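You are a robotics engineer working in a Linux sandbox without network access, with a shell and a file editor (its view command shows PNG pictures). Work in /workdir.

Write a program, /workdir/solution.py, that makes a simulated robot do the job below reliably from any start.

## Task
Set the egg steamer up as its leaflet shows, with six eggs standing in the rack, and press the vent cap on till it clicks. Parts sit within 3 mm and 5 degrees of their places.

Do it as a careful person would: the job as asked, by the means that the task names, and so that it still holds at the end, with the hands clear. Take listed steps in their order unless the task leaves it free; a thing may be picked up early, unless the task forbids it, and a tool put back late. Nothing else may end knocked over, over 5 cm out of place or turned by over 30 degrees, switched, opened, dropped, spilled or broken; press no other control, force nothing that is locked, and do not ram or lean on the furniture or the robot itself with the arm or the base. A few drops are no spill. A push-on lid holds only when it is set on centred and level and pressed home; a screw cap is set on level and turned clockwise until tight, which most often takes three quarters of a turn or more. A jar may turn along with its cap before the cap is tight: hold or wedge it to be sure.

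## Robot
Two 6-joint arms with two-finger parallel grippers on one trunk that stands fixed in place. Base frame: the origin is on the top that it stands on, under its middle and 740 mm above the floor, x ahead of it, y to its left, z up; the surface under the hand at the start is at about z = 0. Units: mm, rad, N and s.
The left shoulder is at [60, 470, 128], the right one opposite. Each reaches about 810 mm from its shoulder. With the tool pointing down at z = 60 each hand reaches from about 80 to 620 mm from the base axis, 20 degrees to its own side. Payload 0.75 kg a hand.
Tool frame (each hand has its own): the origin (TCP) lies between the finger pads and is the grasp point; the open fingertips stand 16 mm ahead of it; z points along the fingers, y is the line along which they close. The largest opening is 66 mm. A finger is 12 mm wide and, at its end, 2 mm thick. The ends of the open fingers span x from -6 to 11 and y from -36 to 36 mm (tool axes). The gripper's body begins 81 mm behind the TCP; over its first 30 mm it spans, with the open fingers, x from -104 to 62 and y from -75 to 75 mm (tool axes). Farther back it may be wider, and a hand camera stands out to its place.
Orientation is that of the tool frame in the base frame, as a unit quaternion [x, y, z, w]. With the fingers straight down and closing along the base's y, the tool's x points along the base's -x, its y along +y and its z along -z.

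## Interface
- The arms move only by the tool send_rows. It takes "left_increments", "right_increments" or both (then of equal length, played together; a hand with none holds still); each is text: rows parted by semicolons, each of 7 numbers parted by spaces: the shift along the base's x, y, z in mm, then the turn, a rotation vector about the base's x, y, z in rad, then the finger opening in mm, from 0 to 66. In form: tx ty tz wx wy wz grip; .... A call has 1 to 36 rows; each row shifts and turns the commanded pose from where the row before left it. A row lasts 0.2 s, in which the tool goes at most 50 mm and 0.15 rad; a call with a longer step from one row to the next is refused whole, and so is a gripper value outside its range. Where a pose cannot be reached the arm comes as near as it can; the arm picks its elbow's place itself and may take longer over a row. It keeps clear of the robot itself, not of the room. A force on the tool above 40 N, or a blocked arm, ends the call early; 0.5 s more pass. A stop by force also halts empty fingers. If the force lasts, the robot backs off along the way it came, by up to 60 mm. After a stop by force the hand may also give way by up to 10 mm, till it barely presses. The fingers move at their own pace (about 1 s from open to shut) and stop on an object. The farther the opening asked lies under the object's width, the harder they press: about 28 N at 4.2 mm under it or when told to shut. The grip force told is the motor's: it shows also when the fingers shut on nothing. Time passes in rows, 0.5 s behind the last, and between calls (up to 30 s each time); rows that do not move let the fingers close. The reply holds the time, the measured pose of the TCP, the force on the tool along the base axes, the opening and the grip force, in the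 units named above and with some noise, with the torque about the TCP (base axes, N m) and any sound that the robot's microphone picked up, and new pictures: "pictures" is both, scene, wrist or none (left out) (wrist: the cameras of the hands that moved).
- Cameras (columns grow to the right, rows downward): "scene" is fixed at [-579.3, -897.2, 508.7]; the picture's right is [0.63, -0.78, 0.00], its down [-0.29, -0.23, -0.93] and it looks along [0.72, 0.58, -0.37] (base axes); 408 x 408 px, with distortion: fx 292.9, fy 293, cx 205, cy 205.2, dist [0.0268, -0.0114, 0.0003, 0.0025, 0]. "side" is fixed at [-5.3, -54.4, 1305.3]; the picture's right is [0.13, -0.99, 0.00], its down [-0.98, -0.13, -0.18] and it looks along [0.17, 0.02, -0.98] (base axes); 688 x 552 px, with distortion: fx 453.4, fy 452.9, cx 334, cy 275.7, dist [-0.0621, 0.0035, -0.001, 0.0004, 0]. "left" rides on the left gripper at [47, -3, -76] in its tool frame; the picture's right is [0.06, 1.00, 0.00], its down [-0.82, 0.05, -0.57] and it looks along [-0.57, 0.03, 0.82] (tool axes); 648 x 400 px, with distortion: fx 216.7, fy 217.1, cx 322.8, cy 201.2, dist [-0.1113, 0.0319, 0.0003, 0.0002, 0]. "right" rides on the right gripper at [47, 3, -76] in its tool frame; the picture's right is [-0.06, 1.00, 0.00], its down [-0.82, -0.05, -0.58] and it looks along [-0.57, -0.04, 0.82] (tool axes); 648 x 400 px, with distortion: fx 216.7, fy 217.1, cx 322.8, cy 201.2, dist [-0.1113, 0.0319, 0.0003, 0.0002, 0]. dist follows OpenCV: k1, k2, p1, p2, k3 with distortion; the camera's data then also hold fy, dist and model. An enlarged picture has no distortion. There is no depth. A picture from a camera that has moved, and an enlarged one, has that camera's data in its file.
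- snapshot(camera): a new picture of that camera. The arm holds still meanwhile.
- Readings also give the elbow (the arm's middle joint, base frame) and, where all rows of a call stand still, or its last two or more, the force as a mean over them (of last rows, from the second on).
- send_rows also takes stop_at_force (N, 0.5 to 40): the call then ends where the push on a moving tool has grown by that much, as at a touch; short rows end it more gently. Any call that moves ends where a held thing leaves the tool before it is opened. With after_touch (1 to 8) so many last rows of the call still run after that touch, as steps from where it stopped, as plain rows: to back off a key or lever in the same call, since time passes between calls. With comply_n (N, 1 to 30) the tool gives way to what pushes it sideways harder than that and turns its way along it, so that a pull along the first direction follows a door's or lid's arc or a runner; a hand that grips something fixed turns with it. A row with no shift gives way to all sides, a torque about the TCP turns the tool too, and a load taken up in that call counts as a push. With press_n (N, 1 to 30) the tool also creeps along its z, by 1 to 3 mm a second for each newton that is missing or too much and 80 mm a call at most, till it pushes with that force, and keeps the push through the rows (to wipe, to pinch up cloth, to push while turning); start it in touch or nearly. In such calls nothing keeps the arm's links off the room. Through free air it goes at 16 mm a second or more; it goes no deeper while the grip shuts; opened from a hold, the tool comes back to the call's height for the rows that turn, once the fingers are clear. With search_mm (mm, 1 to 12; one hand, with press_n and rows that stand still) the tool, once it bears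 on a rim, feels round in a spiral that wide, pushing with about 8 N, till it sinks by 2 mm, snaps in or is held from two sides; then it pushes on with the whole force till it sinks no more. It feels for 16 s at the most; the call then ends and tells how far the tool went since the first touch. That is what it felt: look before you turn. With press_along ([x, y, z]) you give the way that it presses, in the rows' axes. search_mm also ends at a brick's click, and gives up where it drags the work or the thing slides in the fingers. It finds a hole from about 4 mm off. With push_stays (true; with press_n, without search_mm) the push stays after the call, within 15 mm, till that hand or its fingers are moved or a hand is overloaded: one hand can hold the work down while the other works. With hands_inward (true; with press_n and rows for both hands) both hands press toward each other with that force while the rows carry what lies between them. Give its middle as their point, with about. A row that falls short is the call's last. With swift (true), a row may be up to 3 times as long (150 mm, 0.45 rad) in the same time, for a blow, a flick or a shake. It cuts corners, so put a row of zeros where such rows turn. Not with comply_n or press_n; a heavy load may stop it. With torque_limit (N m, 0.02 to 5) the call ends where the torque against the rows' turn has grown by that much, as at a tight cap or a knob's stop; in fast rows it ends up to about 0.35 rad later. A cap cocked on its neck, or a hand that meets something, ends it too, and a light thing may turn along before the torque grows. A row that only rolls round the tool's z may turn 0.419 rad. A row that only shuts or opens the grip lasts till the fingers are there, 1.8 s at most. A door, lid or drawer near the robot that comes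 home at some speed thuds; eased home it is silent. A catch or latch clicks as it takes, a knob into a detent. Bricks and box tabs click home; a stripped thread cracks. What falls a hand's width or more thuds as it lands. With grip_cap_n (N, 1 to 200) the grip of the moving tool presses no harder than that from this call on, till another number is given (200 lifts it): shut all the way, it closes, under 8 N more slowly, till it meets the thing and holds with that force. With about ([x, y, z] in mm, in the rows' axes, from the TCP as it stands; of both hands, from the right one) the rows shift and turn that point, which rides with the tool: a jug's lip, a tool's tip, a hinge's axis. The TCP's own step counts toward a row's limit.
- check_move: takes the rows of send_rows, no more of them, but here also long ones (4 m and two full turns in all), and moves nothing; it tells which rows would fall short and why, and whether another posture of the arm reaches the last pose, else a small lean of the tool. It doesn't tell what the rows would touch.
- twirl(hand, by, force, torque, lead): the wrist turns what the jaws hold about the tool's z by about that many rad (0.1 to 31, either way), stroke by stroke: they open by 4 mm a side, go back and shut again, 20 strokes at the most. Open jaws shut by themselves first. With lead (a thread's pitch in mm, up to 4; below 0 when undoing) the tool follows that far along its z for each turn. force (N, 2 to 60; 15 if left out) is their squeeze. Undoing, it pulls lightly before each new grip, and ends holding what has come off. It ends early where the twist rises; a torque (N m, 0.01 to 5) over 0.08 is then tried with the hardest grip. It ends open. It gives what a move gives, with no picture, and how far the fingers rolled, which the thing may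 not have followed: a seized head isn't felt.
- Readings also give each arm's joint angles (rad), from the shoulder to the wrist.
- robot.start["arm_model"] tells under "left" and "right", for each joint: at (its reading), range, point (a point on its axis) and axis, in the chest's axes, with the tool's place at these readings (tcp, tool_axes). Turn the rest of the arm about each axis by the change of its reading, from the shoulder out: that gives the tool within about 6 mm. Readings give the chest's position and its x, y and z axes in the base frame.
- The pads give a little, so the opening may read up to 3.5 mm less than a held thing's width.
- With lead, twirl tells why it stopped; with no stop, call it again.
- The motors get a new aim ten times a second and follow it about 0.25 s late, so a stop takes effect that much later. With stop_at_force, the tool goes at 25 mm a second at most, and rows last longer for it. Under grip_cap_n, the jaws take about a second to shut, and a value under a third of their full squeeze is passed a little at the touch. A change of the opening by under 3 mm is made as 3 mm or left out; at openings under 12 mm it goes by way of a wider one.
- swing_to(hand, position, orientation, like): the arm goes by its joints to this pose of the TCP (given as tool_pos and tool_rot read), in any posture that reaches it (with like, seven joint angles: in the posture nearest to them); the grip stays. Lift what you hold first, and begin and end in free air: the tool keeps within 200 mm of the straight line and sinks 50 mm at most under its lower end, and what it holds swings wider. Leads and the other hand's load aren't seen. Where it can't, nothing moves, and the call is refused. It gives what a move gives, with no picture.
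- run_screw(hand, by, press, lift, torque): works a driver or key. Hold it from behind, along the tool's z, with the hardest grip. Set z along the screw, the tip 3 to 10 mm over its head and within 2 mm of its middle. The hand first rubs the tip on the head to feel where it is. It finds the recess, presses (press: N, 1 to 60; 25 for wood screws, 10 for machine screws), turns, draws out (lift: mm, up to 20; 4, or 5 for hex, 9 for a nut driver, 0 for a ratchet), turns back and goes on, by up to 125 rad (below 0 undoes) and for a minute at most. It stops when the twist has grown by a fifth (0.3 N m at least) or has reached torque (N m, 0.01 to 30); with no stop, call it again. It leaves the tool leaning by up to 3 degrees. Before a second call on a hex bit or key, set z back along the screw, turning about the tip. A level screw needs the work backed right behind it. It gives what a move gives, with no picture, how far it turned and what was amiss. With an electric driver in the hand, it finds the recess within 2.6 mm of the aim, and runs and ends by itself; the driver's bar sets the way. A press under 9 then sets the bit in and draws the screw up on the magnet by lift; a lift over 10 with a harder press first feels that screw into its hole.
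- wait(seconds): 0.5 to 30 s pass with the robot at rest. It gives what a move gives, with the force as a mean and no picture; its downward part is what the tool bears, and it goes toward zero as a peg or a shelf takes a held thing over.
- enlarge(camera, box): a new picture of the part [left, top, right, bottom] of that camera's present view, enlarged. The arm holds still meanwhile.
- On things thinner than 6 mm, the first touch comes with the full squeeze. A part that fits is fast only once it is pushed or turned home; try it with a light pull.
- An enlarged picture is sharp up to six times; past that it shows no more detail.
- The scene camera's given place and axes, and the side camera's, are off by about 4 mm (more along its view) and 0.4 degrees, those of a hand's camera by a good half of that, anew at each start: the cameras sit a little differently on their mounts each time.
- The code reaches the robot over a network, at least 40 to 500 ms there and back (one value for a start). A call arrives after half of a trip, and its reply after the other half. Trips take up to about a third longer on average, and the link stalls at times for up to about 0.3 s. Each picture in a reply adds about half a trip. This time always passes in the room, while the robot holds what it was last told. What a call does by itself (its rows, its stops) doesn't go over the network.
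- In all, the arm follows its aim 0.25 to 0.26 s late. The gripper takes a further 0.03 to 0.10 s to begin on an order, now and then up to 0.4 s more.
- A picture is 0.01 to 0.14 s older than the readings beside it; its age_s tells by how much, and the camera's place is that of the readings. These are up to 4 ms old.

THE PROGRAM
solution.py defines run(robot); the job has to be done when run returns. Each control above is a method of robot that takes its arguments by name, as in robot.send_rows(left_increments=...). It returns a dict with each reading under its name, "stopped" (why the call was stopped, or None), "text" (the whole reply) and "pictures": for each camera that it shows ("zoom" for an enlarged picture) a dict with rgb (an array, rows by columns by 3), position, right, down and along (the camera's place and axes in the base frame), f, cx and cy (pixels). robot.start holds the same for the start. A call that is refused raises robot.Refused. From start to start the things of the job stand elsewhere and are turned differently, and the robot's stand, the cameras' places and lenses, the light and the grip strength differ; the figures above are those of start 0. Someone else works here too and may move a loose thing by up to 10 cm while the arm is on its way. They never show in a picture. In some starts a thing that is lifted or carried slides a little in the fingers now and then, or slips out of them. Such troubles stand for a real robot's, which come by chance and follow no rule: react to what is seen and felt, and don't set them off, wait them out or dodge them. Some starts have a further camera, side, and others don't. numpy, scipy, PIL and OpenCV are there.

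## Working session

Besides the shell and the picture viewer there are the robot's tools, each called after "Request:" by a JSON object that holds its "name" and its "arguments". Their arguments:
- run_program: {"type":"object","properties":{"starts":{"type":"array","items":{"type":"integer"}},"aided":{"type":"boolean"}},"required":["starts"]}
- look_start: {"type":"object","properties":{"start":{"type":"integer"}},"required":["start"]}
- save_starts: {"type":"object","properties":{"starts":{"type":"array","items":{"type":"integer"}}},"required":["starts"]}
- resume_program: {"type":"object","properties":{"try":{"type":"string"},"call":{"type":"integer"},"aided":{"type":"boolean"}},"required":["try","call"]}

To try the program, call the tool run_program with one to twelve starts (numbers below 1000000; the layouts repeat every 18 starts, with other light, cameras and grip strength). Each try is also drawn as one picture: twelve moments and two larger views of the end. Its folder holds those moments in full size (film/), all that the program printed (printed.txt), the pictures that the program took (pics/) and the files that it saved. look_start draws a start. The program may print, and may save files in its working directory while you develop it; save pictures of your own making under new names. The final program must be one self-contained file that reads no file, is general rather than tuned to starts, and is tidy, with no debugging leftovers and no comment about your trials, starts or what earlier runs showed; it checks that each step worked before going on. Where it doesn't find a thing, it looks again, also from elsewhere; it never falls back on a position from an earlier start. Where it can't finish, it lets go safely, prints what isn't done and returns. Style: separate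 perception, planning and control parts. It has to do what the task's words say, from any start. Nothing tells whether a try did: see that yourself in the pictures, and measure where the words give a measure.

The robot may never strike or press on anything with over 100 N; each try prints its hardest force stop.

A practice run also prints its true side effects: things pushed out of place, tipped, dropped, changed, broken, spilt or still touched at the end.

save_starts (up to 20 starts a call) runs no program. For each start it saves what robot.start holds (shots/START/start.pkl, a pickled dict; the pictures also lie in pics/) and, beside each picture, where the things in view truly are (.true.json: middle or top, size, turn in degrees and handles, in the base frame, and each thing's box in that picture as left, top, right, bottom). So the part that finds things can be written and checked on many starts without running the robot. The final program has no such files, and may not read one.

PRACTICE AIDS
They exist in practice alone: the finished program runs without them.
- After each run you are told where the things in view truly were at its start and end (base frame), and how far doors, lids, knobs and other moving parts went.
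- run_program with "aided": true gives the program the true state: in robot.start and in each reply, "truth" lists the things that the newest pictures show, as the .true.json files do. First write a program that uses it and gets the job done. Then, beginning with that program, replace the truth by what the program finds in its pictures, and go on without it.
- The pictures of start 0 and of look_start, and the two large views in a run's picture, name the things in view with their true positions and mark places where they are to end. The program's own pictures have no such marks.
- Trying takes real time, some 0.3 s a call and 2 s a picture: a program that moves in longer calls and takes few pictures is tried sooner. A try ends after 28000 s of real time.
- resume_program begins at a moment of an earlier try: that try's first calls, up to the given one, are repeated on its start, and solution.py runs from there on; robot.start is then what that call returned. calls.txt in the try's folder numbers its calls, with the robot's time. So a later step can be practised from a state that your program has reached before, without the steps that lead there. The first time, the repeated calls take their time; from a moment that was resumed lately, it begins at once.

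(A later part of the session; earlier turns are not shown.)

```bash
cd /workdir; cat src/40_planning.py
```

```text
# =============================================================================
# Planning
# =============================================================================

DOWN = turn_y(np.pi)
ALL_ROUND = tuple(np.arange(24) * np.pi / 12)
HALVES = (0.0, np.pi)
QUARTERS = (np.pi / 2, -np.pi / 2)


@dataclass
class Grip:
    """How one kind of part is held."""
    holds: list         # (frame between the pads, which close along its y; cost of that hold)
    depth: float        # how far the fingertips reach past that frame
    width: float        # the opening that is read while the part is held
    approach: float     # opening on the way down to the part
    release: float      # opening when letting go
    force: float = 200
    pitches: tuple = (0, 0.15, 0.3, 0.45, 0.6)
    drop: float = 1.0   # height above its seat at which the part is let go
    play: float = 0.04  # by how much the part may turn as the fingers take it
    slip: float = 0.15  # by how much it may turn if it slips
    sag: float = 0.0    # by how much it tips for each mm that its middle lies beside the pads

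    def fits(self, opening):
        return opening > 0.35 * self.width and abs(opening - self.width) < 3 + 0.08 * self.width

    def grasps(self):
        """Every tool pose, in the part's frame, from which the part can be held, with its cost."""
        pitches = sorted({sign * pitch for pitch in self.pitches for sign in (-1, 1)})
        for (hold, cost), pitch in itertools.product(self.holds, pitches):
            yield hold @ pose(turn_y(pitch) @ DOWN) @ pose(origin=-self.pinch), cost

    @property
    def pinch(self):
        """The point between the pads, in the tool frame."""
        return FINGERTIP - self.depth * UP

    def doubt(self, local, shift, spin, across=1.0):
        """Covariance of a held part's pose `local` if it may shift and turn between the pads.

        Against the pads it gives only by the share `across` of what it does along them.
        """
        sigmas = np.array([shift, shift * across, shift, spin * across, spin, spin * across])
        pivot = lever(self.pinch, local[:3, 3]) * sigmas
        return pivot @ pivot.T

    def hanging(self, tool, frame):
        """The pose in the tool frame that a part takes on as it is lifted from `frame`."""
        local = inverse(tool) @ frame
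        tip = turn(self.sag * np.cross(tool[2, :3], local[:3, 3] - self.pinch))
        return pose(tip, self.pinch - tip @ self.pinch) @ local


def wall_holds(offset, z, slant):
    """Holds on the walls, best in the middle of a long one."""
    holds = []
    for quarter, (along, cost) in itertools.product(range(4), ((0, 0), (-12, 6), (12, 6))):
        short = quarter % 2
        wall_frame = pose(turn_z(quarter * np.pi / 2)) @ pose(
            turn((-slant, 0, 0)), (along, STACK_CORE[1 - short] + offset, z))
        holds += [(wall_frame @ pose(turn_z(yaw)), cost + 8 * short) for yaw in HALVES]
    return holds


def centre_holds(z, yaws):
    return [(pose(turn_z(yaw), z * UP), 0) for yaw in yaws]


GRIPS = {
    DISH: Grip(wall_holds(18.5, 15, 0.24), 4, 1.6, 14, 13, drop=16.5),
    RACK: Grip(centre_holds(22, HALVES), 8, 5, 36, 24),
    EGG: Grip(centre_holds(0, ALL_ROUND), 8, 41.5, 60, 49, 12, (0, 0.2, 0.4, 0.6, 0.8, 0.95, 1.25, 1.6),
              drop=2.5, play=0.01),
    COLLAR: Grip(wall_holds(31.5, 45, 0.0), 8, 2.7, 28, 16, drop=10.0, sag=0.0006),
    TIER: Grip(centre_holds(24, QUARTERS), 8, 5, 36, 24),
    CUP: Grip(centre_holds(19, ALL_ROUND), 6, 50, 66, 64, 4),
    LID: Grip(centre_holds(46, ALL_ROUND), 5, 32.4, 54, 48),
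    CAP: Grip(centre_holds(9, ALL_ROUND), 5, 29, 52, 44, drop=7.0, play=0.01, slip=0.02),
}
SLIDING_GRIPS = {   # for parts that are slid where they lie; the rack's fin is free of eggs at its ends
    RACK: Grip([(pose(turn_z(yaw), (x, 0, 30)), 0) for yaw in HALVES for x in (-20, 20)], 4, 5, 15, 15),
    COLLAR: GRIPS[COLLAR],
}


@dataclass
class Seat:
    """A place for a part: `local` on the thing `support`, or on the table without one."""
    support: Thing
    local: np.ndarray

    def turned(self, yaw):
        return Seat(self.support, self.local @ pose(turn_z(yaw)))

    def pose(self):
        return self.support.pose() @ self.local if self.support else self.local

    def misfit(self, thing, height=0.0):
        """How far a thing is from `height` above this seat: sideways, and up at its highest."""
        kind, local = thing.kind, inverse(shifted(self.pose(), height * UP)) @ thing.pose()
        skew = 0 if kind.round else abs(wrapped(heading(local), np.pi))
        rises = apply(local, kind.skin)[:, 2] - kind.skin[:, 2]
        return np.array([np.hypot(*local[:2, 3]) + 0.5 * skew * kind.half_size[0], rises.max()])

    def drop(self, kind):
        return GRIPS[kind].drop if self.support else 0.5


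@dataclass
class Plan:
    hand: str
    grasp: np.ndarray       # the tool's pose in the part's frame
    seat: Seat
    cost: float


def cheapest(plans):
    return min((plan for plan in plans if plan and np.isfinite(plan.cost)),
               default=None, key=lambda plan: plan.cost)


class Terrain:
    """The heights of what stands on the table, and the way that keeps lowest over them."""

    CELL = 5.0
    BESIDE, ABOVE = 11.0, 13.0  # room that is kept from things, as a load may slide in the fingers
    LOWEST = 17.0               # height at which the bare table is crossed
    HARMLESS_FALL = 20.0
    SLOPE = 2.5                 # of the way up and down
    POINTS = level_grid(*TABLE, CELL, 0)

    def __init__(self, heights, bodies):
        self.heights = np.float32(heights)
        for kind, frame in bodies:
            points = apply(frame, kind.skin)
            levels = 2 * np.ceil(points[:, 2] / 2)
            for level in np.unique(levels):
                hull = cv2.convexHull(self._cells(points[levels >= level]))
                layer = cv2.fillPoly(np.zeros_like(self.heights), [hull], level)
                self.heights = np.maximum(self.heights, layer)

    def _cells(self, points):
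        return np.int32(np.round((points[..., :2] - TABLE[0]) / self.CELL))

    def _disc(self, radius):
        offsets = np.arange(-(radius // self.CELL), radius // self.CELL + 1) * self.CELL
        return np.uint8(np.hypot(offsets, offsets[:, None]) <= radius)

    def _passing_heights(self, load):
        """For each cell, the least height of a point round which the points `load` are carried."""
        reach, ground = np.hypot(*load[:, :2].T), np.maximum(self.heights, self.LOWEST - self.ABOVE)
        radii = (0, 10, 16, 21, 26, 32, 40, 50, 65, 85, 110, 140, 180)
        return self.ABOVE + np.max(
            [cv2.dilate(ground, self._disc(outer + self.BESIDE)) - load[reach >= inner, 2].min()
             for inner, outer in zip(radii, radii[1:]) if inner < reach.max()], 0)

    def _cheapest_cells(self, costs, start, goal):
        """The cells (rows, columns) of the cheapest way between two points."""
        numbers = np.arange(costs.size).reshape(costs.shape)
        steps = np.array([(0, 1), (1, 0), (1, 1), (1, -1), (1, 2), (2, 1), (1, -2), (2, -1)])
        here = numbers[2:-2, 2:-2].reshape(-1, 1)
        there = here + steps @ (costs.shape[1], 1)
        weights = np.hypot(*steps.T) * (costs.flat[here] + costs.flat[there])
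        links = coo_matrix((weights.ravel(), (here.repeat(len(steps)), there.ravel())), (costs.size,) * 2)
        inner = np.subtract(costs.shape, 3)
        first, last = (numbers[tuple(np.clip(self._cells(end)[::-1], 2, inner))] for end in (start, goal))
        following = dijkstra(links.tocsr(), False, last, return_predecessors=True)[1]
        way = [first]
        while way[-1] != last:
            way.append(following[way[-1]])
        return np.unravel_index(way, costs.shape)

    def way(self, start, goal, load, tolls):
        """Evenly spaced points from above `start` to above `goal`; `tolls` adds a cost to each cell."""
        passing = self._passing_heights(load)
        fall = passing + load[:, 2].min() - cv2.erode(self.heights, self._disc(10))
        costs = 1 + tolls + 0.02 * passing + 0.15 * np.maximum(0, fall - self.HARMLESS_FALL)
        corners = self.POINTS[self._cheapest_cells(cv2.GaussianBlur(costs, (0, 0), 1.5), start, goal)]
        corners = np.vstack([start, corners[1:-1], goal])[:, :2]
        along = np.r_[0, np.cumsum(np.linalg.norm(np.diff(corners, axis=0), axis=1) + 1e-6)]
        marks = np.linspace(0, along[-1], 12 + int(along[-1] / 8))
        points = np.transpose([np.interp(marks, along, axis) for axis in corners.T])
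        points[1:-1] = gaussian_filter1d(points, 1.2, axis=0, mode="nearest")[1:-1]
        columns, rows = np.clip(self._cells(points), 0, np.subtract(passing.shape[::-1], 1)).T
        ramps = self.SLOPE * np.maximum(0, np.abs(marks - marks[:, None]) - self.CELL)
        return np.c_[points, (passing[rows, columns] - ramps).max(1)]


class Planner:
    """Chooses grasps and paths from the present estimate of the world."""

    CRUISE = 110.0          # loose things on the table are lower than this
    PICK_RISE, PLACE_RISE = 40.0, 70.0      # straight way needed above a grasp and a seat
    RELAY_COST = 16.0       # of putting a part down for the other hand to take
    MAST = Kind("mast", [Solid([(-9, 0), (52, 0), (52, 45), (32, 60), (32, 400), (-9, 400)])])
    ARM_FOOT = Kind("arm foot", [Solid([(-9, 0), (112, 0), (112, 14), (84, 14), (84, 170),
                                        (-9, 170)])])
    LEAFLET_FOOT, LEAFLET_SLOPE = 535.0, 0.6    # leaflets lean at the back of the table

    def __init__(self, world, clutter, permits):
        """`permits(hand, tools, opening)` tells whether the robot would let a hand follow a path."""
        self.world, self.clutter, self.permits = world, clutter, permits
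        self.fixtures = [(self.MAST, pose())] + [
            (self.ARM_FOOT, pose(origin=arm.linkage.shoulder * (1, 1, 0)))
            for arm in world.arms.values()]
        self.bad_grasps = []    # tool poses at which picking has failed
        self.relays = Counter()     # how often each part has been put down on its way

    # ---- costs

    def parts(self, but=None):
        return [(thing.kind, thing.pose()) for thing in self.world.things
                if thing is not but and not thing.holder]

    def bodies(self, but=None):
        return self.fixtures + self.parts(but)

    def stands(self):
        return [] if self.clutter.stand is None else [(EGG_STAND, self.clutter.stand)]

    @staticmethod
    def clearance(points, bodies):
        """Least distance of points from the bodies, up to 20 mm."""
        least = 20.0
        for kind, frame in bodies:
            local = apply(inverse(frame), points)
            near = ((np.hypot(local[:, 0], local[:, 1]) < kind.radius + least)
                    & (local[:, 2] < kind.top + least))
            if near.any():
                least = min(least, kind.clearance(local[near]).min())
        return least

    def posture_cost(self, hand, tool, rise):
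        """Cost of working at a tool pose; infinite if it or the way above is out of reach."""
        arm = self.world.arms[hand]
        tilt = np.pi - lean(tool)
        if tilt > 1.0:
            return np.inf
        q = arm.solve(tool)
        if arm.linkage.margin(q) < 0.06:
            return np.inf
        if arm.linkage.margin(arm.solve(shifted(tool, rise * UP))) < 0.05:
            return np.inf
        return (8 * tilt + 10 * tilt ** 2 + 0.05 * q[5] ** 2 + 0.5 * q[3] ** 2
                + 6 * max(0, 0.6 - arm.linkage.margin(q)) ** 2)

    def crowding_cost(self, tool, opening, bodies):
        """Cost of what lies round the hand at a pose; infinite if it would touch."""
        points = apply(tool, hand_skin(opening))
        gap = self.clearance(np.vstack([points, points + 12 * UP, points + 30 * UP]), bodies)
        if gap < 0.5 or points[:, 2].min() < 1:
            return np.inf
        leaflet = (points[:, 0] - self.LEAFLET_FOOT - self.LEAFLET_SLOPE * points[:, 2]).max()
        clutter = self.clutter.around(points) * np.clip((self.CRUISE - points[:, 2]) / 50, 0, 1)
        return (20 / (gap + 2) + 0.05 * max(0, leaflet + 15)
                + 2 * clutter.max() + 8 * clutter.mean())

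    def guard_cost(self, hand, tool, opening):
        """Cost of a grasp at or beyond the bounds that the robot keeps round its own body."""
        if self.clearance(apply(tool, hand_skin(opening)), self.fixtures) >= 20:
            return 0
        path = self.route(hand, self.hover(hand, tool)) + [self.raised(hand, tool, self.PICK_RISE), tool]
        inward = unit((self.world.arms[hand].linkage.shoulder - tool[:3, 3]) * (1, 1, 0))
        if not self.permits(hand, path, opening):
            return np.inf
        return 0 if self.permits(hand, path + [shifted(tool, 5 * inward)], opening) else 8

    def repeat_cost(self, tool):
        return sum(10 * (np.abs(twist_between(tool, bad) / np.repeat([25, 0.5], 3)).max() < 1)
                   for bad in self.bad_grasps)

    # ---- grasps and seats

    def next_move(self, things, seat, working):
        """(thing, plan) for the part that is easiest to bring to a seat, or toward it."""
        moves = []
        for thing in sorted(things, key=lambda thing: distance(thing.pose(), seat.pose()))[:3]:
            plan = self.transfer(thing, [seat], {hand: 3 * (hand != working)
                                                 for hand in self.world.arms})
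            if not plan or plan.cost > self.RELAY_COST + 6:
                plan = cheapest([plan, self.relay(thing, seat)])
            if plan:
                moves.append((thing, plan))
            if plan and plan.cost < 8:
                break
        return min(moves, default=(None, None), key=lambda move: move[1].cost)

    def relay(self, thing, seat):
        """A plan to put a thing down where the hand that is nearest to its seat can take it."""
        shoulders = {hand: arm.linkage.shoulder for hand, arm in self.world.arms.items()}
        frame = thing.pose()
        taker = min(shoulders, key=lambda hand: np.linalg.norm(shoulders[hand] - seat.pose()[:3, 3]))
        giver = min(shoulders, key=lambda hand: self.reach_cost(hand, frame[:3, 3]) + 3 * (hand != taker))
        spots, cost = self.free_spots(thing, {giver, taker}), self.RELAY_COST * (1 + self.relays[thing])
        plans = [self.transfer(thing, spots, {giver: cost})]
        if thing.kind is EGG and lean(frame) > 1:   # pointing at the arm, it is easy to stand up
            places = [spot.local[:3, 3] - 3.5 * UP for spot in spots]
            lying = [Seat(None, pose(turn_z(bearing(place, shoulders[giver])) @ turn_y(1.33), place))
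                     for place in places]
            plans.append(self.transfer(thing, lying, {giver: 2 * cost}))
        return cheapest(plans)

    def reach_cost(self, hand, point):
        """Cost of taking something at a point, with the fingers leaning as far as is needed."""
        outward = turn_z(bearing(self.world.arms[hand].linkage.shoulder, point))
        return min(self.posture_cost(hand, pose(outward @ turn_y(-tilt) @ DOWN, point), self.PLACE_RISE)
                   for tilt in (0, 0.3, 0.6))

    def free_spots(self, thing, hands):
        """The best few seats on the bare table that all the given hands can reach."""
        kind, bodies, spots = thing.kind, self.bodies(thing) + self.stands(), []
        for x, y in itertools.product(np.arange(100, 480, 25), np.arange(-700, 701, 25)):
            point = np.array([x, y, 35.0])
            cost = sum(self.reach_cost(hand, point) for hand in hands)
            cost += sum(20 * (np.linalg.norm(point - foot[:3, 3]) < 200) for _, foot in self.fixtures)
            for yaw in (0.0, np.pi / 2)[:2 - kind.round] if np.isfinite(cost) else ():
                frame = pose(turn_z(yaw), (x, y, -kind.bottom))
                area = apply(frame, np.vstack([kind.skin * (share, share, 1) for share in (0.5, 1)]))
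                rim_points = area + 22 * unit((area - frame[:3, 3]) * (1, 1, 0))
                if self.clearance(area, bodies) > 12:
                    spots.append((cost + 30 * self.clutter.around(np.vstack([area, rim_points])).max()
                                  - 0.2 * self.clearance(rim_points, bodies)
                                  + 0.005 * distance(frame, thing.pose()), frame))
        return [Seat(None, frame) for _, frame in sorted(spots, key=lambda spot: spot[0])[:3]]

    def transfer(self, thing, seats, hands):
        """The cheapest way to put a thing on one of the seats; `hands` gives each hand's cost."""
        kind, frame, bodies = thing.kind, thing.pose(), self.bodies(thing)
        if self.clearance(frame[None, :3, 3] * (1, 1, 0), self.stands()) > 5:
            bodies += self.stands()
        picks = []
        for hand, (grasp, cost) in itertools.product(hands, GRIPS[kind].grasps()):
            tool = frame @ grasp
            if abs(tool[2, 1]) < 0.3:
                cost += hands[hand] + self.posture_cost(hand, tool, self.PICK_RISE)
                picks.append((cost + self.repeat_cost(tool) + 20 * tool[2, 1] ** 2, hand, grasp))
        best, known = None, {}
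        for cost, hand, grasp in sorted(picks, key=lambda pick: pick[0]):
            if not cost < (best.cost if best else np.inf):
                break
            cost += self.crowding_cost(frame @ grasp, GRIPS[kind].approach, bodies)
            plan = np.isfinite(cost) and self.placing(kind, hand, grasp, seats, bodies, known)
            if plan and cost + plan.cost < (best.cost if best else np.inf):
                cost += plan.cost + self.guard_cost(hand, frame @ grasp, GRIPS[kind].approach)
                best = cheapest([best, Plan(hand, grasp, plan.seat, cost)])
        return best

    def placing(self, kind, hand, grasp, seats, bodies, known, rise=PLACE_RISE, extra=0.0):
        """The cheapest seat for a part held with this grasp; `known` keeps costs found before."""
        best = None
        for seat, yaw in itertools.product(seats, ALL_ROUND if kind.round else HALVES):
            seat = seat.turned(yaw)
            tool = shifted(seat.pose() @ grasp, (seat.drop(kind) + extra) * UP)
            key = (hand, *np.round(tool[:3].ravel(), 2))
            if key not in known:
                known[key] = self.posture_cost(hand, tool, rise)
                if np.isfinite(known[key]):
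                    known[key] += self.crowding_cost(tool, GRIPS[kind].release, bodies)
            if known[key] < (best.cost if best else np.inf):
                best = Plan(hand, grasp, seat, known[key])
        return best

    def sliding(self, thing, seat, working):
        """A plan to slide a thing to a seat close by, or None."""
        grip, frame, bodies = SLIDING_GRIPS[thing.kind], thing.pose(), self.bodies(thing)
        seat = seat.turned(np.pi * (frame[:3, 0] @ seat.pose()[:3, 0] < 0))
        plans = []
        for hand, (grasp, cost) in itertools.product(self.world.arms, grip.grasps()):
            cost += 3 * (hand != working) + self.posture_cost(hand, frame @ grasp, self.PLACE_RISE)
            if np.isfinite(cost):
                cost += self.crowding_cost(frame @ grasp, grip.approach, bodies)
            plans.append(Plan(hand, grasp, seat, cost))
        return cheapest(plans)

    def setting_down(self, hand, thing, seats):
        """(seat, height above it at which to let go) for a thing as it is now held, or None."""
        for extra in (0.0, 2.0, 4.0):
            plan = self.placing(thing.kind, hand, inverse(thing.local), seats, self.bodies(), {},
                                self.PLACE_RISE / 2, extra)
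            if plan:
                return plan.seat, plan.seat.drop(thing.kind) + extra
        return None

    def laying_down(self, hand, thing, seats):
        """A tool pose that lays a thing which hangs askew on the table, at the first seat if any."""
        arm = self.world.arms[hand]
        place = (seats[0].pose() if seats else thing.pose())[:3, 3]
        tool = pose(turn_z(bearing(arm.linkage.shoulder, place)) @ DOWN)
        points = apply(tool, np.vstack([apply(thing.local, thing.kind.skin), hand_skin(arm.opening)]))
        middle = (tool @ thing.local)[:3, 3]
        return shifted(tool, np.r_[place[:2] - middle[:2], 2 - points[:, 2].min()])

    # ---- paths

    def raised(self, hand, tool, rise):
        """The pose above a tool pose, drawn in toward the shoulder if it is out of reach."""
        arm = self.world.arms[hand]
        inward = unit((arm.linkage.shoulder - tool[:3, 3]) * (1, 1, 0))
        for drawn in range(0, 250, 5):
            above = shifted(tool, rise * UP + drawn * inward)
            if arm.solve(above)[2] > 0.22:
                break
        return above

    def hover(self, hand, tool):
        """The pose from which a part is looked at before it is taken."""
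        return self.raised(hand, tool @ pose(origin=-90 * UP), 0)

    def kept_out(self, hand, tool, radius):
        """The pose pushed out to at least `radius` from the arm's own foot."""
        outward = (tool[:3, 3] - self.world.arms[hand].linkage.shoulder) * (1, 1, 0)
        return shifted(tool, unit(outward) * max(0, radius - np.linalg.norm(outward)))

    def terrain(self, ends):
        """What a way between two points has to clear; unknown things are taken to be tall."""
        points, stands = Terrain.POINTS, self.stands()
        unknown = self.clutter.around(points) >= 0.5
        for end in ends:
            unknown &= np.linalg.norm(points - end * (1, 1, 0), axis=2) > 45
        for kind, frame in self.fixtures + stands:
            unknown &= kind.clearance(apply(inverse(frame), points + 10 * UP)) > 25
        heights = np.where(unknown, self.CRUISE, 0 if stands else EGG_STAND.top)
        return Terrain(heights, stands + self.parts())

    def low_route(self, hand, thing, goal):
        """Tool poses that carry a small part so low that a fall would not harm it, or None."""
        arm = self.world.arms[hand]
        shoulder = arm.linkage.shoulder
        skin = np.vstack([hand_skin(arm.opening), apply(thing.local, thing.kind.skin)])
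        middle, first, last = thing.local[:3, 3], arm.q, arm.solve(goal)
        ends = np.array([apply(arm.tool(), middle), apply(goal, middle)])
        load = np.vstack([(skin - middle) @ arm.tool(q)[:3, :3].T for q in np.linspace(first, last, 7)])
        tolls = np.maximum(0, np.linalg.norm(Terrain.POINTS - shoulder, axis=2)
                           - max(520, *np.linalg.norm(ends * (1, 1, 0) - shoulder, axis=1)) - 10)
        for _, frame in self.fixtures:
            tolls += np.maximum(0, 215 - np.linalg.norm(Terrain.POINTS - frame[:3, 3], axis=2)) / 8
        points = self.terrain(ends).way(*ends, load, tolls)
        tools = []
        for point, share in zip(points, (1 - np.cos(np.linspace(0, np.pi, len(points)))) / 2):
            tool = arm.tool(first + share * (last - first))
            rotation = turn_z(bearing(shoulder, point) - bearing(shoulder, apply(tool, middle))) @ tool[:3, :3]
            tools.append(pose(rotation, point - rotation @ middle))
        tools = tools[int(points[0, 2] < ends[0, 2]):-1 if points[-1, 2] < ends[1, 2] else None] + [goal]
        postures = np.array([arm.solve(tool) for tool in tools])
        swept = np.vstack([apply(tool, skin) for tool in tools])
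        if (min(map(arm.linkage.margin, postures)) < 0.045 or np.abs(np.diff(postures, axis=0)).max() > 1
                or self.clearance(swept, self.bodies()) < 0.5):
            return None
        if self.clearance(swept, self.fixtures) < 20 and not self.permits(hand, tools[:36], arm.opening):
            return None
        return tools

    def route(self, hand, goal):
        """Tool poses that lead to a goal over everything in the way."""
        arm, held = self.world.arms[hand], self.world.held()
        skin = hand_skin(66)
        if held and held.holder is arm:
            skin = np.vstack([skin, apply(held.local, held.kind.skin)])
        start, bodies = arm.tool(), self.bodies()
        lows = [apply(end, skin)[:, 2].min() for end in (start, goal)]
        way = twist_between(start, goal)
        short = np.hypot(*way[:2]) + 120 * np.linalg.norm(way[3:]) < 45
        lowest = min(lows) if short else np.clip(0 if held else max(lows), self.CRUISE, 190)
        best = None
        for height, radius in itertools.product(np.arange(lowest, max(lowest + 1, 260), 15), (0, 320)):
            ends = [self.raised(hand, end, height - low) if height > low + 1 else end
                    for end, low in zip((start, goal), lows)]
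            turns = [self.kept_out(hand, end, radius) for end in ends]
            between = np.linspace(arm.solve(turns[0]), arm.solve(turns[1]), 3 if short else 20)
            gap = self.clearance(np.vstack([apply(arm.tool(q), skin) for q in between]), bodies)
            if best is None or gap > best[0] + 2:
                best = gap, [ends[0], *turns, ends[1]]
            if gap > (4 if short else 17):
                break
        over = best[1]
        rise, sink = (min(above[2, 3] - end[2, 3], self.PICK_RISE)
                      for above, end in ((over[0], start), (over[-1], goal)))
        return [self.raised(hand, start, rise), *over, self.raised(hand, goal, sink), goal]

    def aimed(self, hand, rotation, ahead, point, height):
        """The tool pose that has the hand's camera at `height` and a point `ahead` of the fingers' line."""
        sight = rotation @ (-ahead, 0, 1)
        eye = point - sight * (height - point[2]) / -sight[2]
        return pose(rotation, eye - rotation @ self.world.arms[hand].camera_seat[:3, 3])

    def viewpoint(self, hand, point, height, yaw=0.0, tilt=0.0):
        """A tool pose from which the hand's camera has a point in clear view."""
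        shoulder = self.world.arms[hand].linkage.shoulder
        rotation = turn_z(bearing(shoulder, point) + yaw) @ turn_y(-tilt) @ DOWN
        return self.raised(hand, self.kept_out(hand, self.aimed(hand, rotation, 0.22, point, height), 190), 0)

    def slanting_views(self, hand, point):
        """Two tool poses, a quarter turn apart, from which a point is seen at a slant."""
        views = []
        for yaw in ALL_ROUND:
            ideal = self.aimed(hand, turn_z(yaw) @ turn_y(-0.2) @ DOWN, 0.75, point, self.CRUISE + 100)
            tool = self.raised(hand, self.kept_out(hand, ideal, 200), 0)
            cost = self.posture_cost(hand, tool, 0) + self.crowding_cost(tool, 66, self.bodies())
            views.append((min(cost, 99) + 0.3 * distance(tool, ideal), tool))
        pair = min(zip(views, views[6:] + views[:6]), key=lambda pair: pair[0][0] + pair[1][0])
        return [tool for cost, tool in pair if cost < 99]

    def scan_points(self, near):
        """(hand, point) pairs from which the hands' cameras cover the table, nearest first."""
        shoulders = {hand: arm.linkage.shoulder for hand, arm in self.world.arms.items()}
        rings = ((420, (-1.15, -0.45, 0.3)), (200, (-1.2, 0.0, 1.2)), (590, (-0.75, 0.05)))
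        points = []
        for hand in sorted(shoulders, key=lambda hand: np.linalg.norm(shoulders[hand] - near)):
            side = np.sign(shoulders[hand][1])
            own = [shoulders[hand] * (1, 1, 0) + turn_z(side * angle) @ (radius, 0, 0)
                   for radius, angles in rings for angle in angles]
            points += [(hand, point) for point in sorted(own, key=lambda p: np.linalg.norm(p - near))]
        return points

    def parking(self, hand):
        """A pose out to the side, from which the arm hides little of the table."""
        shoulder = self.world.arms[hand].linkage.shoulder
        out = turn_z(np.sign(shoulder[1]) * 1.6)
        return pose(out @ DOWN, shoulder * (1, 1, 0) + out @ (320, 0, 230))
```

```bash
cd /workdir; cat src/30_eyes.py; cat dev/hook.py | head -220; cat dev/o_drop.py
```

```text
# =============================================================================
# Perception: looking for parts and at them
# =============================================================================

class Eyes:
    """Takes pictures and keeps the estimate of the world up to date with them."""

    GOOD_SCORE = 0.45
    STANDING = spread(3, 0.5, 0.002, 0.04)      # doubt about a part that has just been found
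    STANDING_EGG = spread(3, 4, 0.01, 0.01)     # an egg may rest in a holder
    LYING_EGG = spread(3, 6, 0.2, 0.2)

    def __init__(self, robot, world):
        self.robot, self.world = robot, world
        self.clutter = Clutter()
        self.lenses = {name: Picture(name, data) for name, data in robot.start["pictures"].items()}
        self.let_downs = []     # (kind, pose) of parts that were not there on a closer look

    # ---- taking pictures

    def snapshot(self, camera):
        return Picture(camera, self.robot.snapshot(camera=camera)["pictures"][camera])

    def shoot(self, camera, points):
        """A picture of that part of a camera's view which holds the points."""
        lens = self.lenses[camera]
        local = apply(inverse(self.world.camera_pose(lens)), points)
        pixels = lens.project(local[local[:, 2] > 20])
        if len(pixels):
            low, high = np.clip([pixels.min(0) - 25, pixels.max(0) + 25], 0, lens.size)
            if (high - low).min() > 30 and ((high - low) / lens.size).max() < 0.8:
                reply = self.robot.enlarge(camera=camera, box=[int(v) for v in (*low, *high)])
                return Picture(camera, reply["pictures"]["zoom"])
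        return self.snapshot(camera)

    def overview(self):
        """Overlapping enlargements that cover the table, if there is a camera over it."""
        if "side" not in self.lenses:
            return []
        return [self.shoot("side", np.array([(x, y + dy, 0) for x in (30, 620) for dy in (-240, 240)]))
                for y in (-520, -170, 170, 520)]

    # ---- following known parts

    def update(self, picture, thing, doubt=None, gain=0.05, weakest=-1.0):
        """Measure a thing; it is let move by `doubt` if that raises the score by `gain`.

        Returns the fit, or None if the thing does not show where it should.
        """
        fit = self.world.measure(picture, thing)
        if doubt is not None and fit and fit.score < 0.88:
            wider = self.world.measure(picture, thing, doubt)
            needed = fit.score + min(gain, (1 - fit.score) / 2)
            if wider and wider.score > max(self.GOOD_SCORE, needed):
                self.world.loosen(thing, doubt)
                fit = wider
        if not fit or fit.score < self.GOOD_SCORE or fit.weakest < weakest:
            return None
        self.world.accept(picture, thing, fit)
        return fit

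    def confirm(self, picture, thing, first):
        """Whether a loose part is wholly there on a close look, which also refines its pose."""
        self.world.loosen(thing, spread(1, 0.1, 0.001, 0.01))
        weakest = (0.40 if first else 0.30) - 0.08 * self._let_downs_at(thing.kind, thing.pose())
        if self.update(picture, thing, spread(4, 2, 0.02, 0.05), weakest=weakest):
            return True
        self.let_downs.append((thing.kind, thing.pose()))
        return False

    def stands_upright(self, picture, egg):
        """Whether a loose egg that is taken to be upright plainly shows as such."""
        fit = self.world.measure(picture, egg, self.STANDING_EGG)
        return lean(egg.pose()) < 0.05 and fit is not None and fit.score > 0.85

    def possible_stances(self, egg):
        """Guesses (score, pose, doubt) that between them cover the ways in which an egg may rest."""
        slants = [(0, 0)] + list(itertools.product((0.7, 1.5), np.arange(6) * np.pi / 3))
        return [(0.0, pose(turn_z(yaw) @ turn_y(tilt), egg.pose()[:3, 3]), self.LYING_EGG)
                for tilt, yaw in slants]

    def narrow_stances(self, picture, egg, guesses):
        """The better guesses at an egg's pose, best first, once a picture has been taken in."""
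        narrowed = []
        for score, frame, doubt in guesses:
            fit = self.world.try_out(picture, EGG, frame, doubt, egg)
            if fit and fit.score > 0.4:
                doubt = np.linalg.inv(np.linalg.inv(doubt) + fit.weight) + spread(1.2, 1.2, 0.01, 0.01)
                narrowed.append((score + fit.score, nudged(frame, fit.twist), doubt))
        return sorted(narrowed, key=lambda guess: -guess[0])

    def _let_downs_at(self, kind, frame):
        return sum(other is kind and distance(place, frame) < 15 for other, place in self.let_downs)

    def look(self, hand, things):
        """A picture of things from a hand's camera."""
        return self.shoot(hand, np.vstack([thing.points() for thing in things]))

    def take_bearings(self, picture):
        """Place a hand's camera, however wrongly it is read, by the large parts."""
        self.world.sight_fingers(picture)
        large = [thing for thing in self.world.things if not thing.kind.round and not thing.holder]
        large.sort(key=lambda thing: -self.world.outline_of(picture, thing)[1])
        fit = large and self.world.measure_together(picture, large)
        if fit and fit.score > 0.4:
            self.world.accept(picture, large[0], fit)
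        for thing in large:
            if self.world.outline_of(picture, thing)[1] > 0.5:
                self.update(picture, thing)

    def follow_steamer(self, picture):
        """Measure the steamer as a whole and part by part. Returns False if it has gone."""
        stack = self.world.steamer()
        fit = self.world.measure_together(picture, stack)
        for poor, moved in ((0.6, spread(6, 0, 0, 0.04)), (0.4, spread(18, 0, 0, 0.08))):
            if fit and fit.score < poor:
                if fit.score < 0.45:
                    self.world.unsettle(picture.camera)
                wider = self.world.measure_together(picture, stack, moved)
                if wider.score > max(0.5, fit.score + 0.15):
                    self.world.loosen(stack[0], moved)
                    fit = wider
        if fit and fit.score < 0.33:
            return False
        if fit:
            self.world.accept(picture, stack[0], fit)
        for thing in stack:
            shifts = spread(2, 0, 0, 0.015) if thing.kind in (BASE, RACK) else None
            if not thing.kind.round and self.world.outline_of(picture, thing)[1] > 0.17:
                self.update(picture, thing, shifts, gain=0.12)
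        return True

    # ---- finding parts

    def discover(self, pictures, least_score, heights=(0.0,)):
        """Add the missing parts that show in the pictures, standing at one of the heights."""
        for kind in (TIER, BASE, RACK, LID, COLLAR, DISH, CUP, EGG, CAP):
            missing = kind.count - len(self.world.all_of(kind))
            found = self.sightings(pictures, kind, heights, missing + 3) if missing else []
            for score, picture, frame, doubt in found:
                score -= 0.1 * kind.round + 0.1 * self._let_downs_at(kind, frame)
                if score > least_score and missing and self._is_free(kind, frame):
                    self._anchor(picture, self.world.add(kind, frame, doubt))
                    missing -= 1
        self.discover_stand(pictures)
        for picture in pictures:
            self.clutter.add(Finder(picture, self.world.camera_pose(picture)), self.world.things)

    def discover_stand(self, pictures):
        """Keep track of the egg stand, as long as there are eggs to be carried past it."""
        if not self.world.loose(EGG):
            return
        if self.clutter.stand is not None:
            fits = [self.world.try_out(picture, EGG_STAND, self.clutter.stand, self.STANDING)
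                    for picture in pictures]
            if max((fit.score for fit in fits if fit and fit.seen > 0.6), default=1) > 0.4:
                return
        found = self.sightings(pictures, EGG_STAND, [0.0], 2)
        self.clutter.stand = next((frame for score, _, frame, _ in found if score > 0.55), None)

    def rediscover_steamer(self, pictures, least_score):
        """Find the steamer, with all that is on it, by its topmost rim. Returns whether it showed."""
        stack = self.world.steamer()
        base, was = stack[0], stack[0].local
        top = max((thing for thing in stack if thing.kind in (BASE, COLLAR, TIER, LID)),
                  key=lambda thing: thing.pose()[2, 3])
        rim = top.pose()
        places = [(1.0, picture, rim) for picture in pictures[:1]]
        places += self._places(pictures, top.kind, [rim[2, 3]], 3)[:3]
        best = least_score, None, was, None
        for _, picture, frame in places:
            yaw = wrapped(heading(frame) - heading(rim), np.pi)
            base.local = pose(turn_z(yaw), (*frame[:2, 3], 0)) @ pose(origin=(*-rim[:2, 3], 0)) @ was
            close = self.look(picture.camera, stack)
            fit = self.world.measure_together(close, stack, spread(5, 0, 0, 0.05))
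            if fit and fit.score > best[0]:
                best = fit.score, close, base.local, fit
            if best[0] > 0.7:
                break
        _, picture, base.local, fit = best
        if fit:
            self.world.loosen(base, spread(40, 0, 0, 0.3))
            self.world.accept(picture, base, fit)
            self.world.loosen(base, spread(2, 0, 0, 0.02))
        return fit is not None

    def _anchor(self, picture, thing):
        """Tie a new thing to the camera that found it, whose errors it shares."""
        fit = self.world.measure(picture, thing)
        self.world.loosen(thing, spread(40, 0, 0, 0.3 * (not thing.kind.round)))
        if fit:
            self.world.accept(picture, thing, fit)

    def _places(self, pictures, kind, heights, most):
        """(match, picture, pose) for places at which a part may stand at one of the heights, best first."""
        places = []
        for picture, height in itertools.product(pictures, heights):
            finder = Finder(picture, self.world.camera_pose(picture))
            if finder.eye[2] > height + 120:
                places += [(match, picture, frame) for match, frame
                           in finder.places(kind, height - kind.bottom, most)]
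        return sorted(places, key=lambda place: -place[0])

    def sightings(self, pictures, kind, heights, most):
        """(score, picture, pose, doubt) for the likeliest free places of a kind, best first."""
        found, tried = [], []
        for _, picture, frame in self._places(pictures, kind, heights, most + kind.count):
            new = all(np.linalg.norm((frame - other)[:3, 3]) > 15 for other in tried)
            if new and len(tried) < most and self._is_free(kind, frame):
                tried.append(frame)
                sighting = self._best_stance(picture, kind, frame)
                if sighting and sighting[0][0] > 0.33 and (kind.round or picture.camera != "side"):
                    close = self.shoot(picture.camera, apply(frame, kind.skin))
                    sighting = self._best_stance(close, kind, frame)
                found += sighting
        return sorted(found, key=lambda sighting: -sighting[0])

    def _best_stance(self, picture, kind, frame):
        """A list of the one sighting that fits best at a place, or an empty one."""
        stances = [(frame, self.STANDING_EGG if kind is EGG else self.STANDING, 0)]
        if kind is EGG:
            rise = 7 if frame[2, 3] > EGG.top + 10 else -4      # lying on the rack or on the table
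            stances += [(pose(turn_z(yaw) @ turn_y(1.52), frame[:3, 3] + rise * UP), self.LYING_EGG, 0.04)
                        for yaw in np.arange(6) * np.pi / 3]
        found = []
        for start, doubt, handicap in stances:
            fit = self.world.try_out(picture, kind, start, doubt)
            if fit and fit.seen > 0.45:
                strain = fit.twist @ np.linalg.solve(doubt + spread(12, 6, 0.03, 0.05), fit.twist)
                score = (fit.score + fit.weakest) / 2 - handicap - 0.01 * strain
                level = np.r_[fit.twist[:2], 0, fit.twist[3:] * (handicap > 0, handicap > 0, 1)]
                found.append((score, picture, nudged(start, level), doubt))
                if score > 0.8 and not handicap:
                    break
        return sorted(found, key=lambda sighting: -sighting[0])[:1]

    def _is_free(self, kind, frame):
        """Whether a part could stand at a pose without being where another one is."""
        for other in self.world.things:
            if kind is EGG_STAND and other.kind is EGG:
                continue
            middle = apply(inverse(other.pose()), frame[:3, 3])
            on_top = frame[2, 3] + kind.bottom > 20 and not other.kind.round
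            outside = np.linalg.norm(np.maximum(np.abs(middle[:2]) - other.kind.half_size, 0))
            if outside < 0.3 * kind.half_size[1] and not on_top and not other.holder:
                return False
        return True




# ---------------- DEV HOOK (not part of the final program) ----------------
import pickle, time, sys, traceback, builtins
np.set_printoptions(suppress=True, linewidth=200, precision=1)
_KIND={'steamer base':BASE,'water dish':DISH,'egg rack':RACK,'clear collar':COLLAR,'upper tier':TIER,'steamer lid':LID,'white egg':EGG,'omelette cup':CUP,'vent cap':CAP}
_DEV=open('dev.txt','w')
_G=dict(t=0,calls=0,pic=0,truth=[],job=None)
_OPT=globals().get('_OPT',{})
def print(*a,**k):
    builtins.print('%4d|%4.0f'%(_G['calls'],_G['t']),*a,file=_DEV,flush=True)
    if not str(a[0]).startswith(' '): builtins.print(*[str(x)[:230] for x in a])
_LOG=[];_MOV=[];_PICS={};_TRUTH=[]
class _Robot:
    def __init__(s,r):
        s.r=r;s.Refused=r.Refused;s.start=dict(r.start)
        if _OPT.get('noside'): s.start['pictures']={k:v for k,v in r.start['pictures'].items() if k!='side'}
    def __getattr__(s,n):
        def f(**k):
            r=getattr(s.r,n)(**k);_G['calls']+=1;_G['t']=r.get('t',_G['t']);_G['reply']=r
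            if r.get('pictures'):
                _G['truth']=r.get('truth',[]);_TRUTH.append((_G['calls'],_G['t'],_G['truth']))
                for d in r['pictures'].values(): d['call']=_G['calls'];d['truth']=_G['truth']
            extra=[x for x in r if x not in('stopped','text','t','pictures','truth') and not x.startswith(('left_','right_','chest','left joints','right joints'))]
            if n=='send_rows' and (r.get('stopped') or extra or 'press_n' in k): print('   REPLY',r.get('stopped'),{x:r[x] for x in extra},r['left_contact_force'],r['right_contact_force'])
            return r
        return f
_pinit=Picture.__init__
def _pi(p,c,d):
    _pinit(p,c,d);p.n=d.get('call',0);p.truth=d.get('truth',[]);p.data={k:v for k,v in d.items() if k not in('rgb','truth')}
Picture.__init__=_pi
def _true(p,kind,T):
    c=[o for o in p.truth if _KIND.get(o['name']) is kind]
    if not c: return ''
    o=min(c,key=lambda o:np.hypot(*(np.array(o['centre'][:2])-T[:2,3])))
    mid=apply(T,(0,-2*(kind is BASE),(kind.top+kind.bottom)/2))
    return ' | err %s lean %.0f true tilt %s yawerr %.1f'%(mid-o['centre'],np.degrees(lean(T)),o.get('tilt'),0 if kind.round else np.degrees(wrapped(heading(T)-np.radians(o['yaw']),np.pi)))
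_try=World.try_out
def _tryout(W,p,kind,frame,doubt,thing=None):
    sl=W._slopes(p,frame[:3,3],thing);S=sl@W.covariance@sl.T+doubt;f=_try(W,p,kind,frame,doubt,thing)
    if p.n not in _PICS: _PICS[p.n]=dict(p.data,rgb=cv2.imencode('.jpg',p.rgb,[1,97])[1],truth=p.truth)
    a=W.arms.get(p.camera)
    _LOG.append(dict(n=p.n,cam=p.camera,camT=W.camera_pose(p),tool=a and a.tool(),q=a and a.q,opening=a and a.opening,kind=kind.name,T0=frame,S=S,held=bool(thing and thing.holder),known=bool(thing),
        T=nudged(frame,f.twist) if f else None,score=f and f.score,weakest=f and f.weakest,seen=f and f.seen,bodies=[(k.name,T) for k,T in W.bodies_near(frame,kind.radius+70,thing)]))
    if thing: print('      #%d %s %s%s%s'%(p.n,p.camera,kind.name,' held' if thing.holder else '',' wide' if np.any(doubt) else ''),'none' if f is None else 'sc %.2f wk %.2f seen %.2f %s %s'%(f.score,f.weakest,f.seen,f.twist[:3],np.degrees(f.twist[3:])))
    return f
World.try_out=_tryout
_mt=World.measure_together
def _together(W,p,things,doubt=0):
    if p.n not in _PICS: _PICS[p.n]=dict(p.data,rgb=cv2.imencode('.jpg',p.rgb,[1,97])[1],truth=p.truth)
    f=_mt(W,p,things,doubt)
    if f: print('      #%d JOINT %d sc %.2f wk %.2f'%(p.n,len(things),f.score,f.weakest),f.twist[:3],np.degrees(f.twist[3:]))
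    return f
World.measure_together=_together
_press=Hand.press
def _pr(h,f):
    c=_G['calls'];T=h.arm.tool();r=_press(h,f);print('  PRESS',r,'calls',_G['calls']-c,twist_between(T,h.arm.tool())[:3],np.degrees(twist_between(T,h.arm.tool())[3:]));return r
Hand.press=_pr
_acc=World.accept
def _accept(W,p,t,f):
    _acc(W,p,t,f);s=_true(p,t.kind,t.pose())
    if s: print('         ->',t.kind.name,s)
World.accept=_accept
_sg=Eyes.sightings
def _sightings(E,ps,kind,*a):
    r=_sg(E,ps,kind,*a)
    for sc,p,T,_ in r:
        if sc>.3: print('    sighting #%d %s %.2f %s lean %.0f%s'%(p.n,kind.name,sc,T[:3,3].round(),np.degrees(lean(T)),_true(p,kind,T)))
    return r
Eyes.sightings=_sightings
_follow=Hand.follow
def _drv(h,tools,pace):
    T0=h.arm.tool();_follow(h,tools,pace)
    _MOV.append(dict(h=h.name,q=h.arm.q.copy(),n=len(tools),pace=pace,err=twist_between(tools[-1],h.arm.tool()),way=twist_between(T0,tools[-1]),F=_G['reply'][h.name+'_contact_force'],t=_G['t'],call=_G['calls']))
Hand.follow=_drv
_settle=Hand.settle
def _set(h,goal,across,up,tries,pace=15.,point=(0,0,0)):
    c=_G['calls'];_settle(h,goal,across,up,tries,pace,point);e=twist_between(goal,h.arm.tool())
    print('      settle %.1f/%.1f calls %d'%(across,up,_G['calls']-c),apply(h.arm.tool(),point)-apply(goal,point),np.degrees(e[3:]),'F',_G['reply'].get(h.name+'_contact_force'))
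Hand.settle=_set
_mf=Seat.misfit
def _misfit(s,t,height=0.):
    r=_mf(s,t,height)
    if t.holder: print('      misfit',t.kind.name,r,(inverse(s.pose())@t.pose())[:3,3])
    return r
Seat.misfit=_misfit
if _OPT.get('skip'): STEPS=tuple(x for x in STEPS if x.kind.name not in _OPT['skip'])
_sf=Hand.set_fingers
def _setf(h,*a,**k):
    _sf(h,*a,**k);print('      fingers',a,h.arm.opening,_G['reply'][h.name+'_grasp_force'])
Hand.set_fingers=_setf
_nm=Planner.next_move
def _next(P,things,seat,w):
    t,p=_nm(P,things,seat,w)
    if p: print(' PLAN',t.kind.name,t.pose()[:3,3].round(),p.hand,'cost %.1f tilt %.2f'%(p.cost,np.pi-lean(t.pose()@p.grasp)),'' if p.seat.support else 'RELAY %s'%p.seat.local[:3,3])
    return t,p
Planner.next_move=_next
_ins=Job.inspect
def _inspect(J,step):
    try: _ins(J,step)
    finally:
        S=J.seat_of(step).pose()
        for t in J.world.all_of(step.kind):
            L=inverse(S)@t.pose()
            if distance(L,pose())<25: print((' SLIDE' if t in J.off_place else ' SEATED') if t.support else ' OFF',t.kind.name,L[:3,3],J.seat_of(step).misfit(t),'lean %.1f yaw %.1f'%(np.degrees(lean(L)),0 if t.kind.round else np.degrees(wrapped(heading(L),np.pi))))
Job.inspect=_inspect
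_adj=Job.adjust
def _adjust(J,step):
    print(' ADJUST',step.kind.name,J.part_at(step).local[:3,3]);_adj(J,step)
Job.adjust=_adjust
_drag=Hand.drag
def _dr(h,goal):
    c=_G['calls'];T=h.arm.tool();_drag(h,goal);print('      drag calls',_G['calls']-c,'wanted',twist_between(T,goal)[:3],'miss',twist_between(goal,h.arm.tool())[:3])
Hand.drag=_dr
if _OPT.get('push'):
    _att=Job.attempt
    def _attempt(J,step):
        so=Job.seat_of
        if step.kind is COLLAR and J.tries[step]==1:
            Job.seat_of=lambda J,s:Seat(so(J,s).support,shifted(so(J,s).local,np.array([*_OPT['push'],0])*(s.kind is RACK)))
            try: J.adjust(STEPS[1])
            except Mishap: pass
            Job.seat_of=so;J.off_place.clear();J.placings[STEPS[1]]=1
        _att(J,step)
    Job.attempt=_attempt
_run=run
def run(robot):
    t0=time.process_time()
    try: _run(_Robot(robot))
    except Exception: builtins.print(traceback.format_exc()[-900:]);print('  '+traceback.format_exc())
    pickle.dump((_LOG,_PICS,_TRUTH),open('fits.pkl','wb'));pickle.dump(_MOV,open('moves.pkl','wb'));print('cpu %.0f t %.0f calls %d'%(time.process_time()-t0,_G['t'],_G['calls']))
_gc=Planner.guard_cost
def _guard(P,h,T,o):
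    c=_G['calls'];r=_gc(P,h,T,o)
    if _G['calls']>c: print('    guard',r,T[:3,3],'tilt %.2f head %.0f'%(np.pi-lean(T),np.degrees(heading(T))),_G['reply']['text'][:90])
    return r
Planner.guard_cost=_guard
_lr=Planner.low_route
def _low(P,h,t,goal):
    c=time.process_time();r=_lr(P,h,t,goal)
    if r:
        p=np.array([(T@t.local)[:3,3] for T in r])
        print('    LOW %s %.1fs len %.0f'%(t.kind.name,time.process_time()-c,np.linalg.norm(np.diff(p[:,:2],axis=0),axis=1).sum()),'stand' if P.clutter.stand is not None else 'NOSTAND',' '.join('%.0f'%z for z in p[::3,2]+t.kind.bottom))
    else: print('    LOW NONE',t.kind.name)
    return r
Planner.low_route=_low
_ns=Eyes.narrow_stances
def _narrow(E,p,egg,g):
    r=_ns(E,p,egg,g);_G['sp']=p
    print('      narrow #%d'%p.n,' '.join('%.2f/%.0f@%.0f'%(s,np.degrees(lean(T)),np.degrees(np.arctan2(T[1,2],T[0,2]))) for s,T,_ in r[:7]));return r
Eyes.narrow_stances=_narrow
_st=Search.stance
def _stance(S,egg):
    r=_st(S,egg);print(' STANCE','seated' if egg.support else 'loose',r and r[0][:3,3].round(),r and _true(_G['sp'],EGG,r[0]));return r
Search.stance=_stance
if _OPT.get('drop'):
    import random
    _rng=random.Random();_snd=Hand._send;_G['drops']=0;_fol=Hand.follow
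    def _send(h,commands,**o):
        t=h.world.held()
        if t and t.kind.name in _OPT['drop'] and len(commands)>22 and _G['drops']<_OPT.get('most',4) and _G.get('dropped')!=len(h.world.steamer()):
            _rng.seed(int(1e4*abs(h.arm.q.sum()))+_OPT.get('seed',0))
            low=[k for k in range(4,min(len(commands)-5,33)) if (h.arm.tool(h.linkage.solve(commands[k]))@t.local)[2,3]+t.kind.bottom<_OPT.get('below',30) or k>len(commands)-11]
            if low:
                k=_rng.choice(low[-5:] if _rng.random()<.4 else low);_G['drops']+=1;_G['dropped']=len(h.world.steamer())
                rows=[h._row(c) for c in commands[:k]];h.opening=GRIPS[t.kind].release;rows+=[h._row(c) for c in commands[k:k+3]]
                r=h.robot.send_rows(**{h.name+'_increments':';'.join(rows)});h._read(r);h.lost_load=True
                print(' DROP',t.kind.name,'row',k,'of',len(commands),t.pose()[:3,3].round(),r.get('heard'));raise Mishap('the test let go')
        _snd(h,commands,**o)
    Hand._send=_send
_OPT={'skip':['clear collar','upper tier','omelette cup','lid','vent cap'],'drop':['egg'],'most':4}
```

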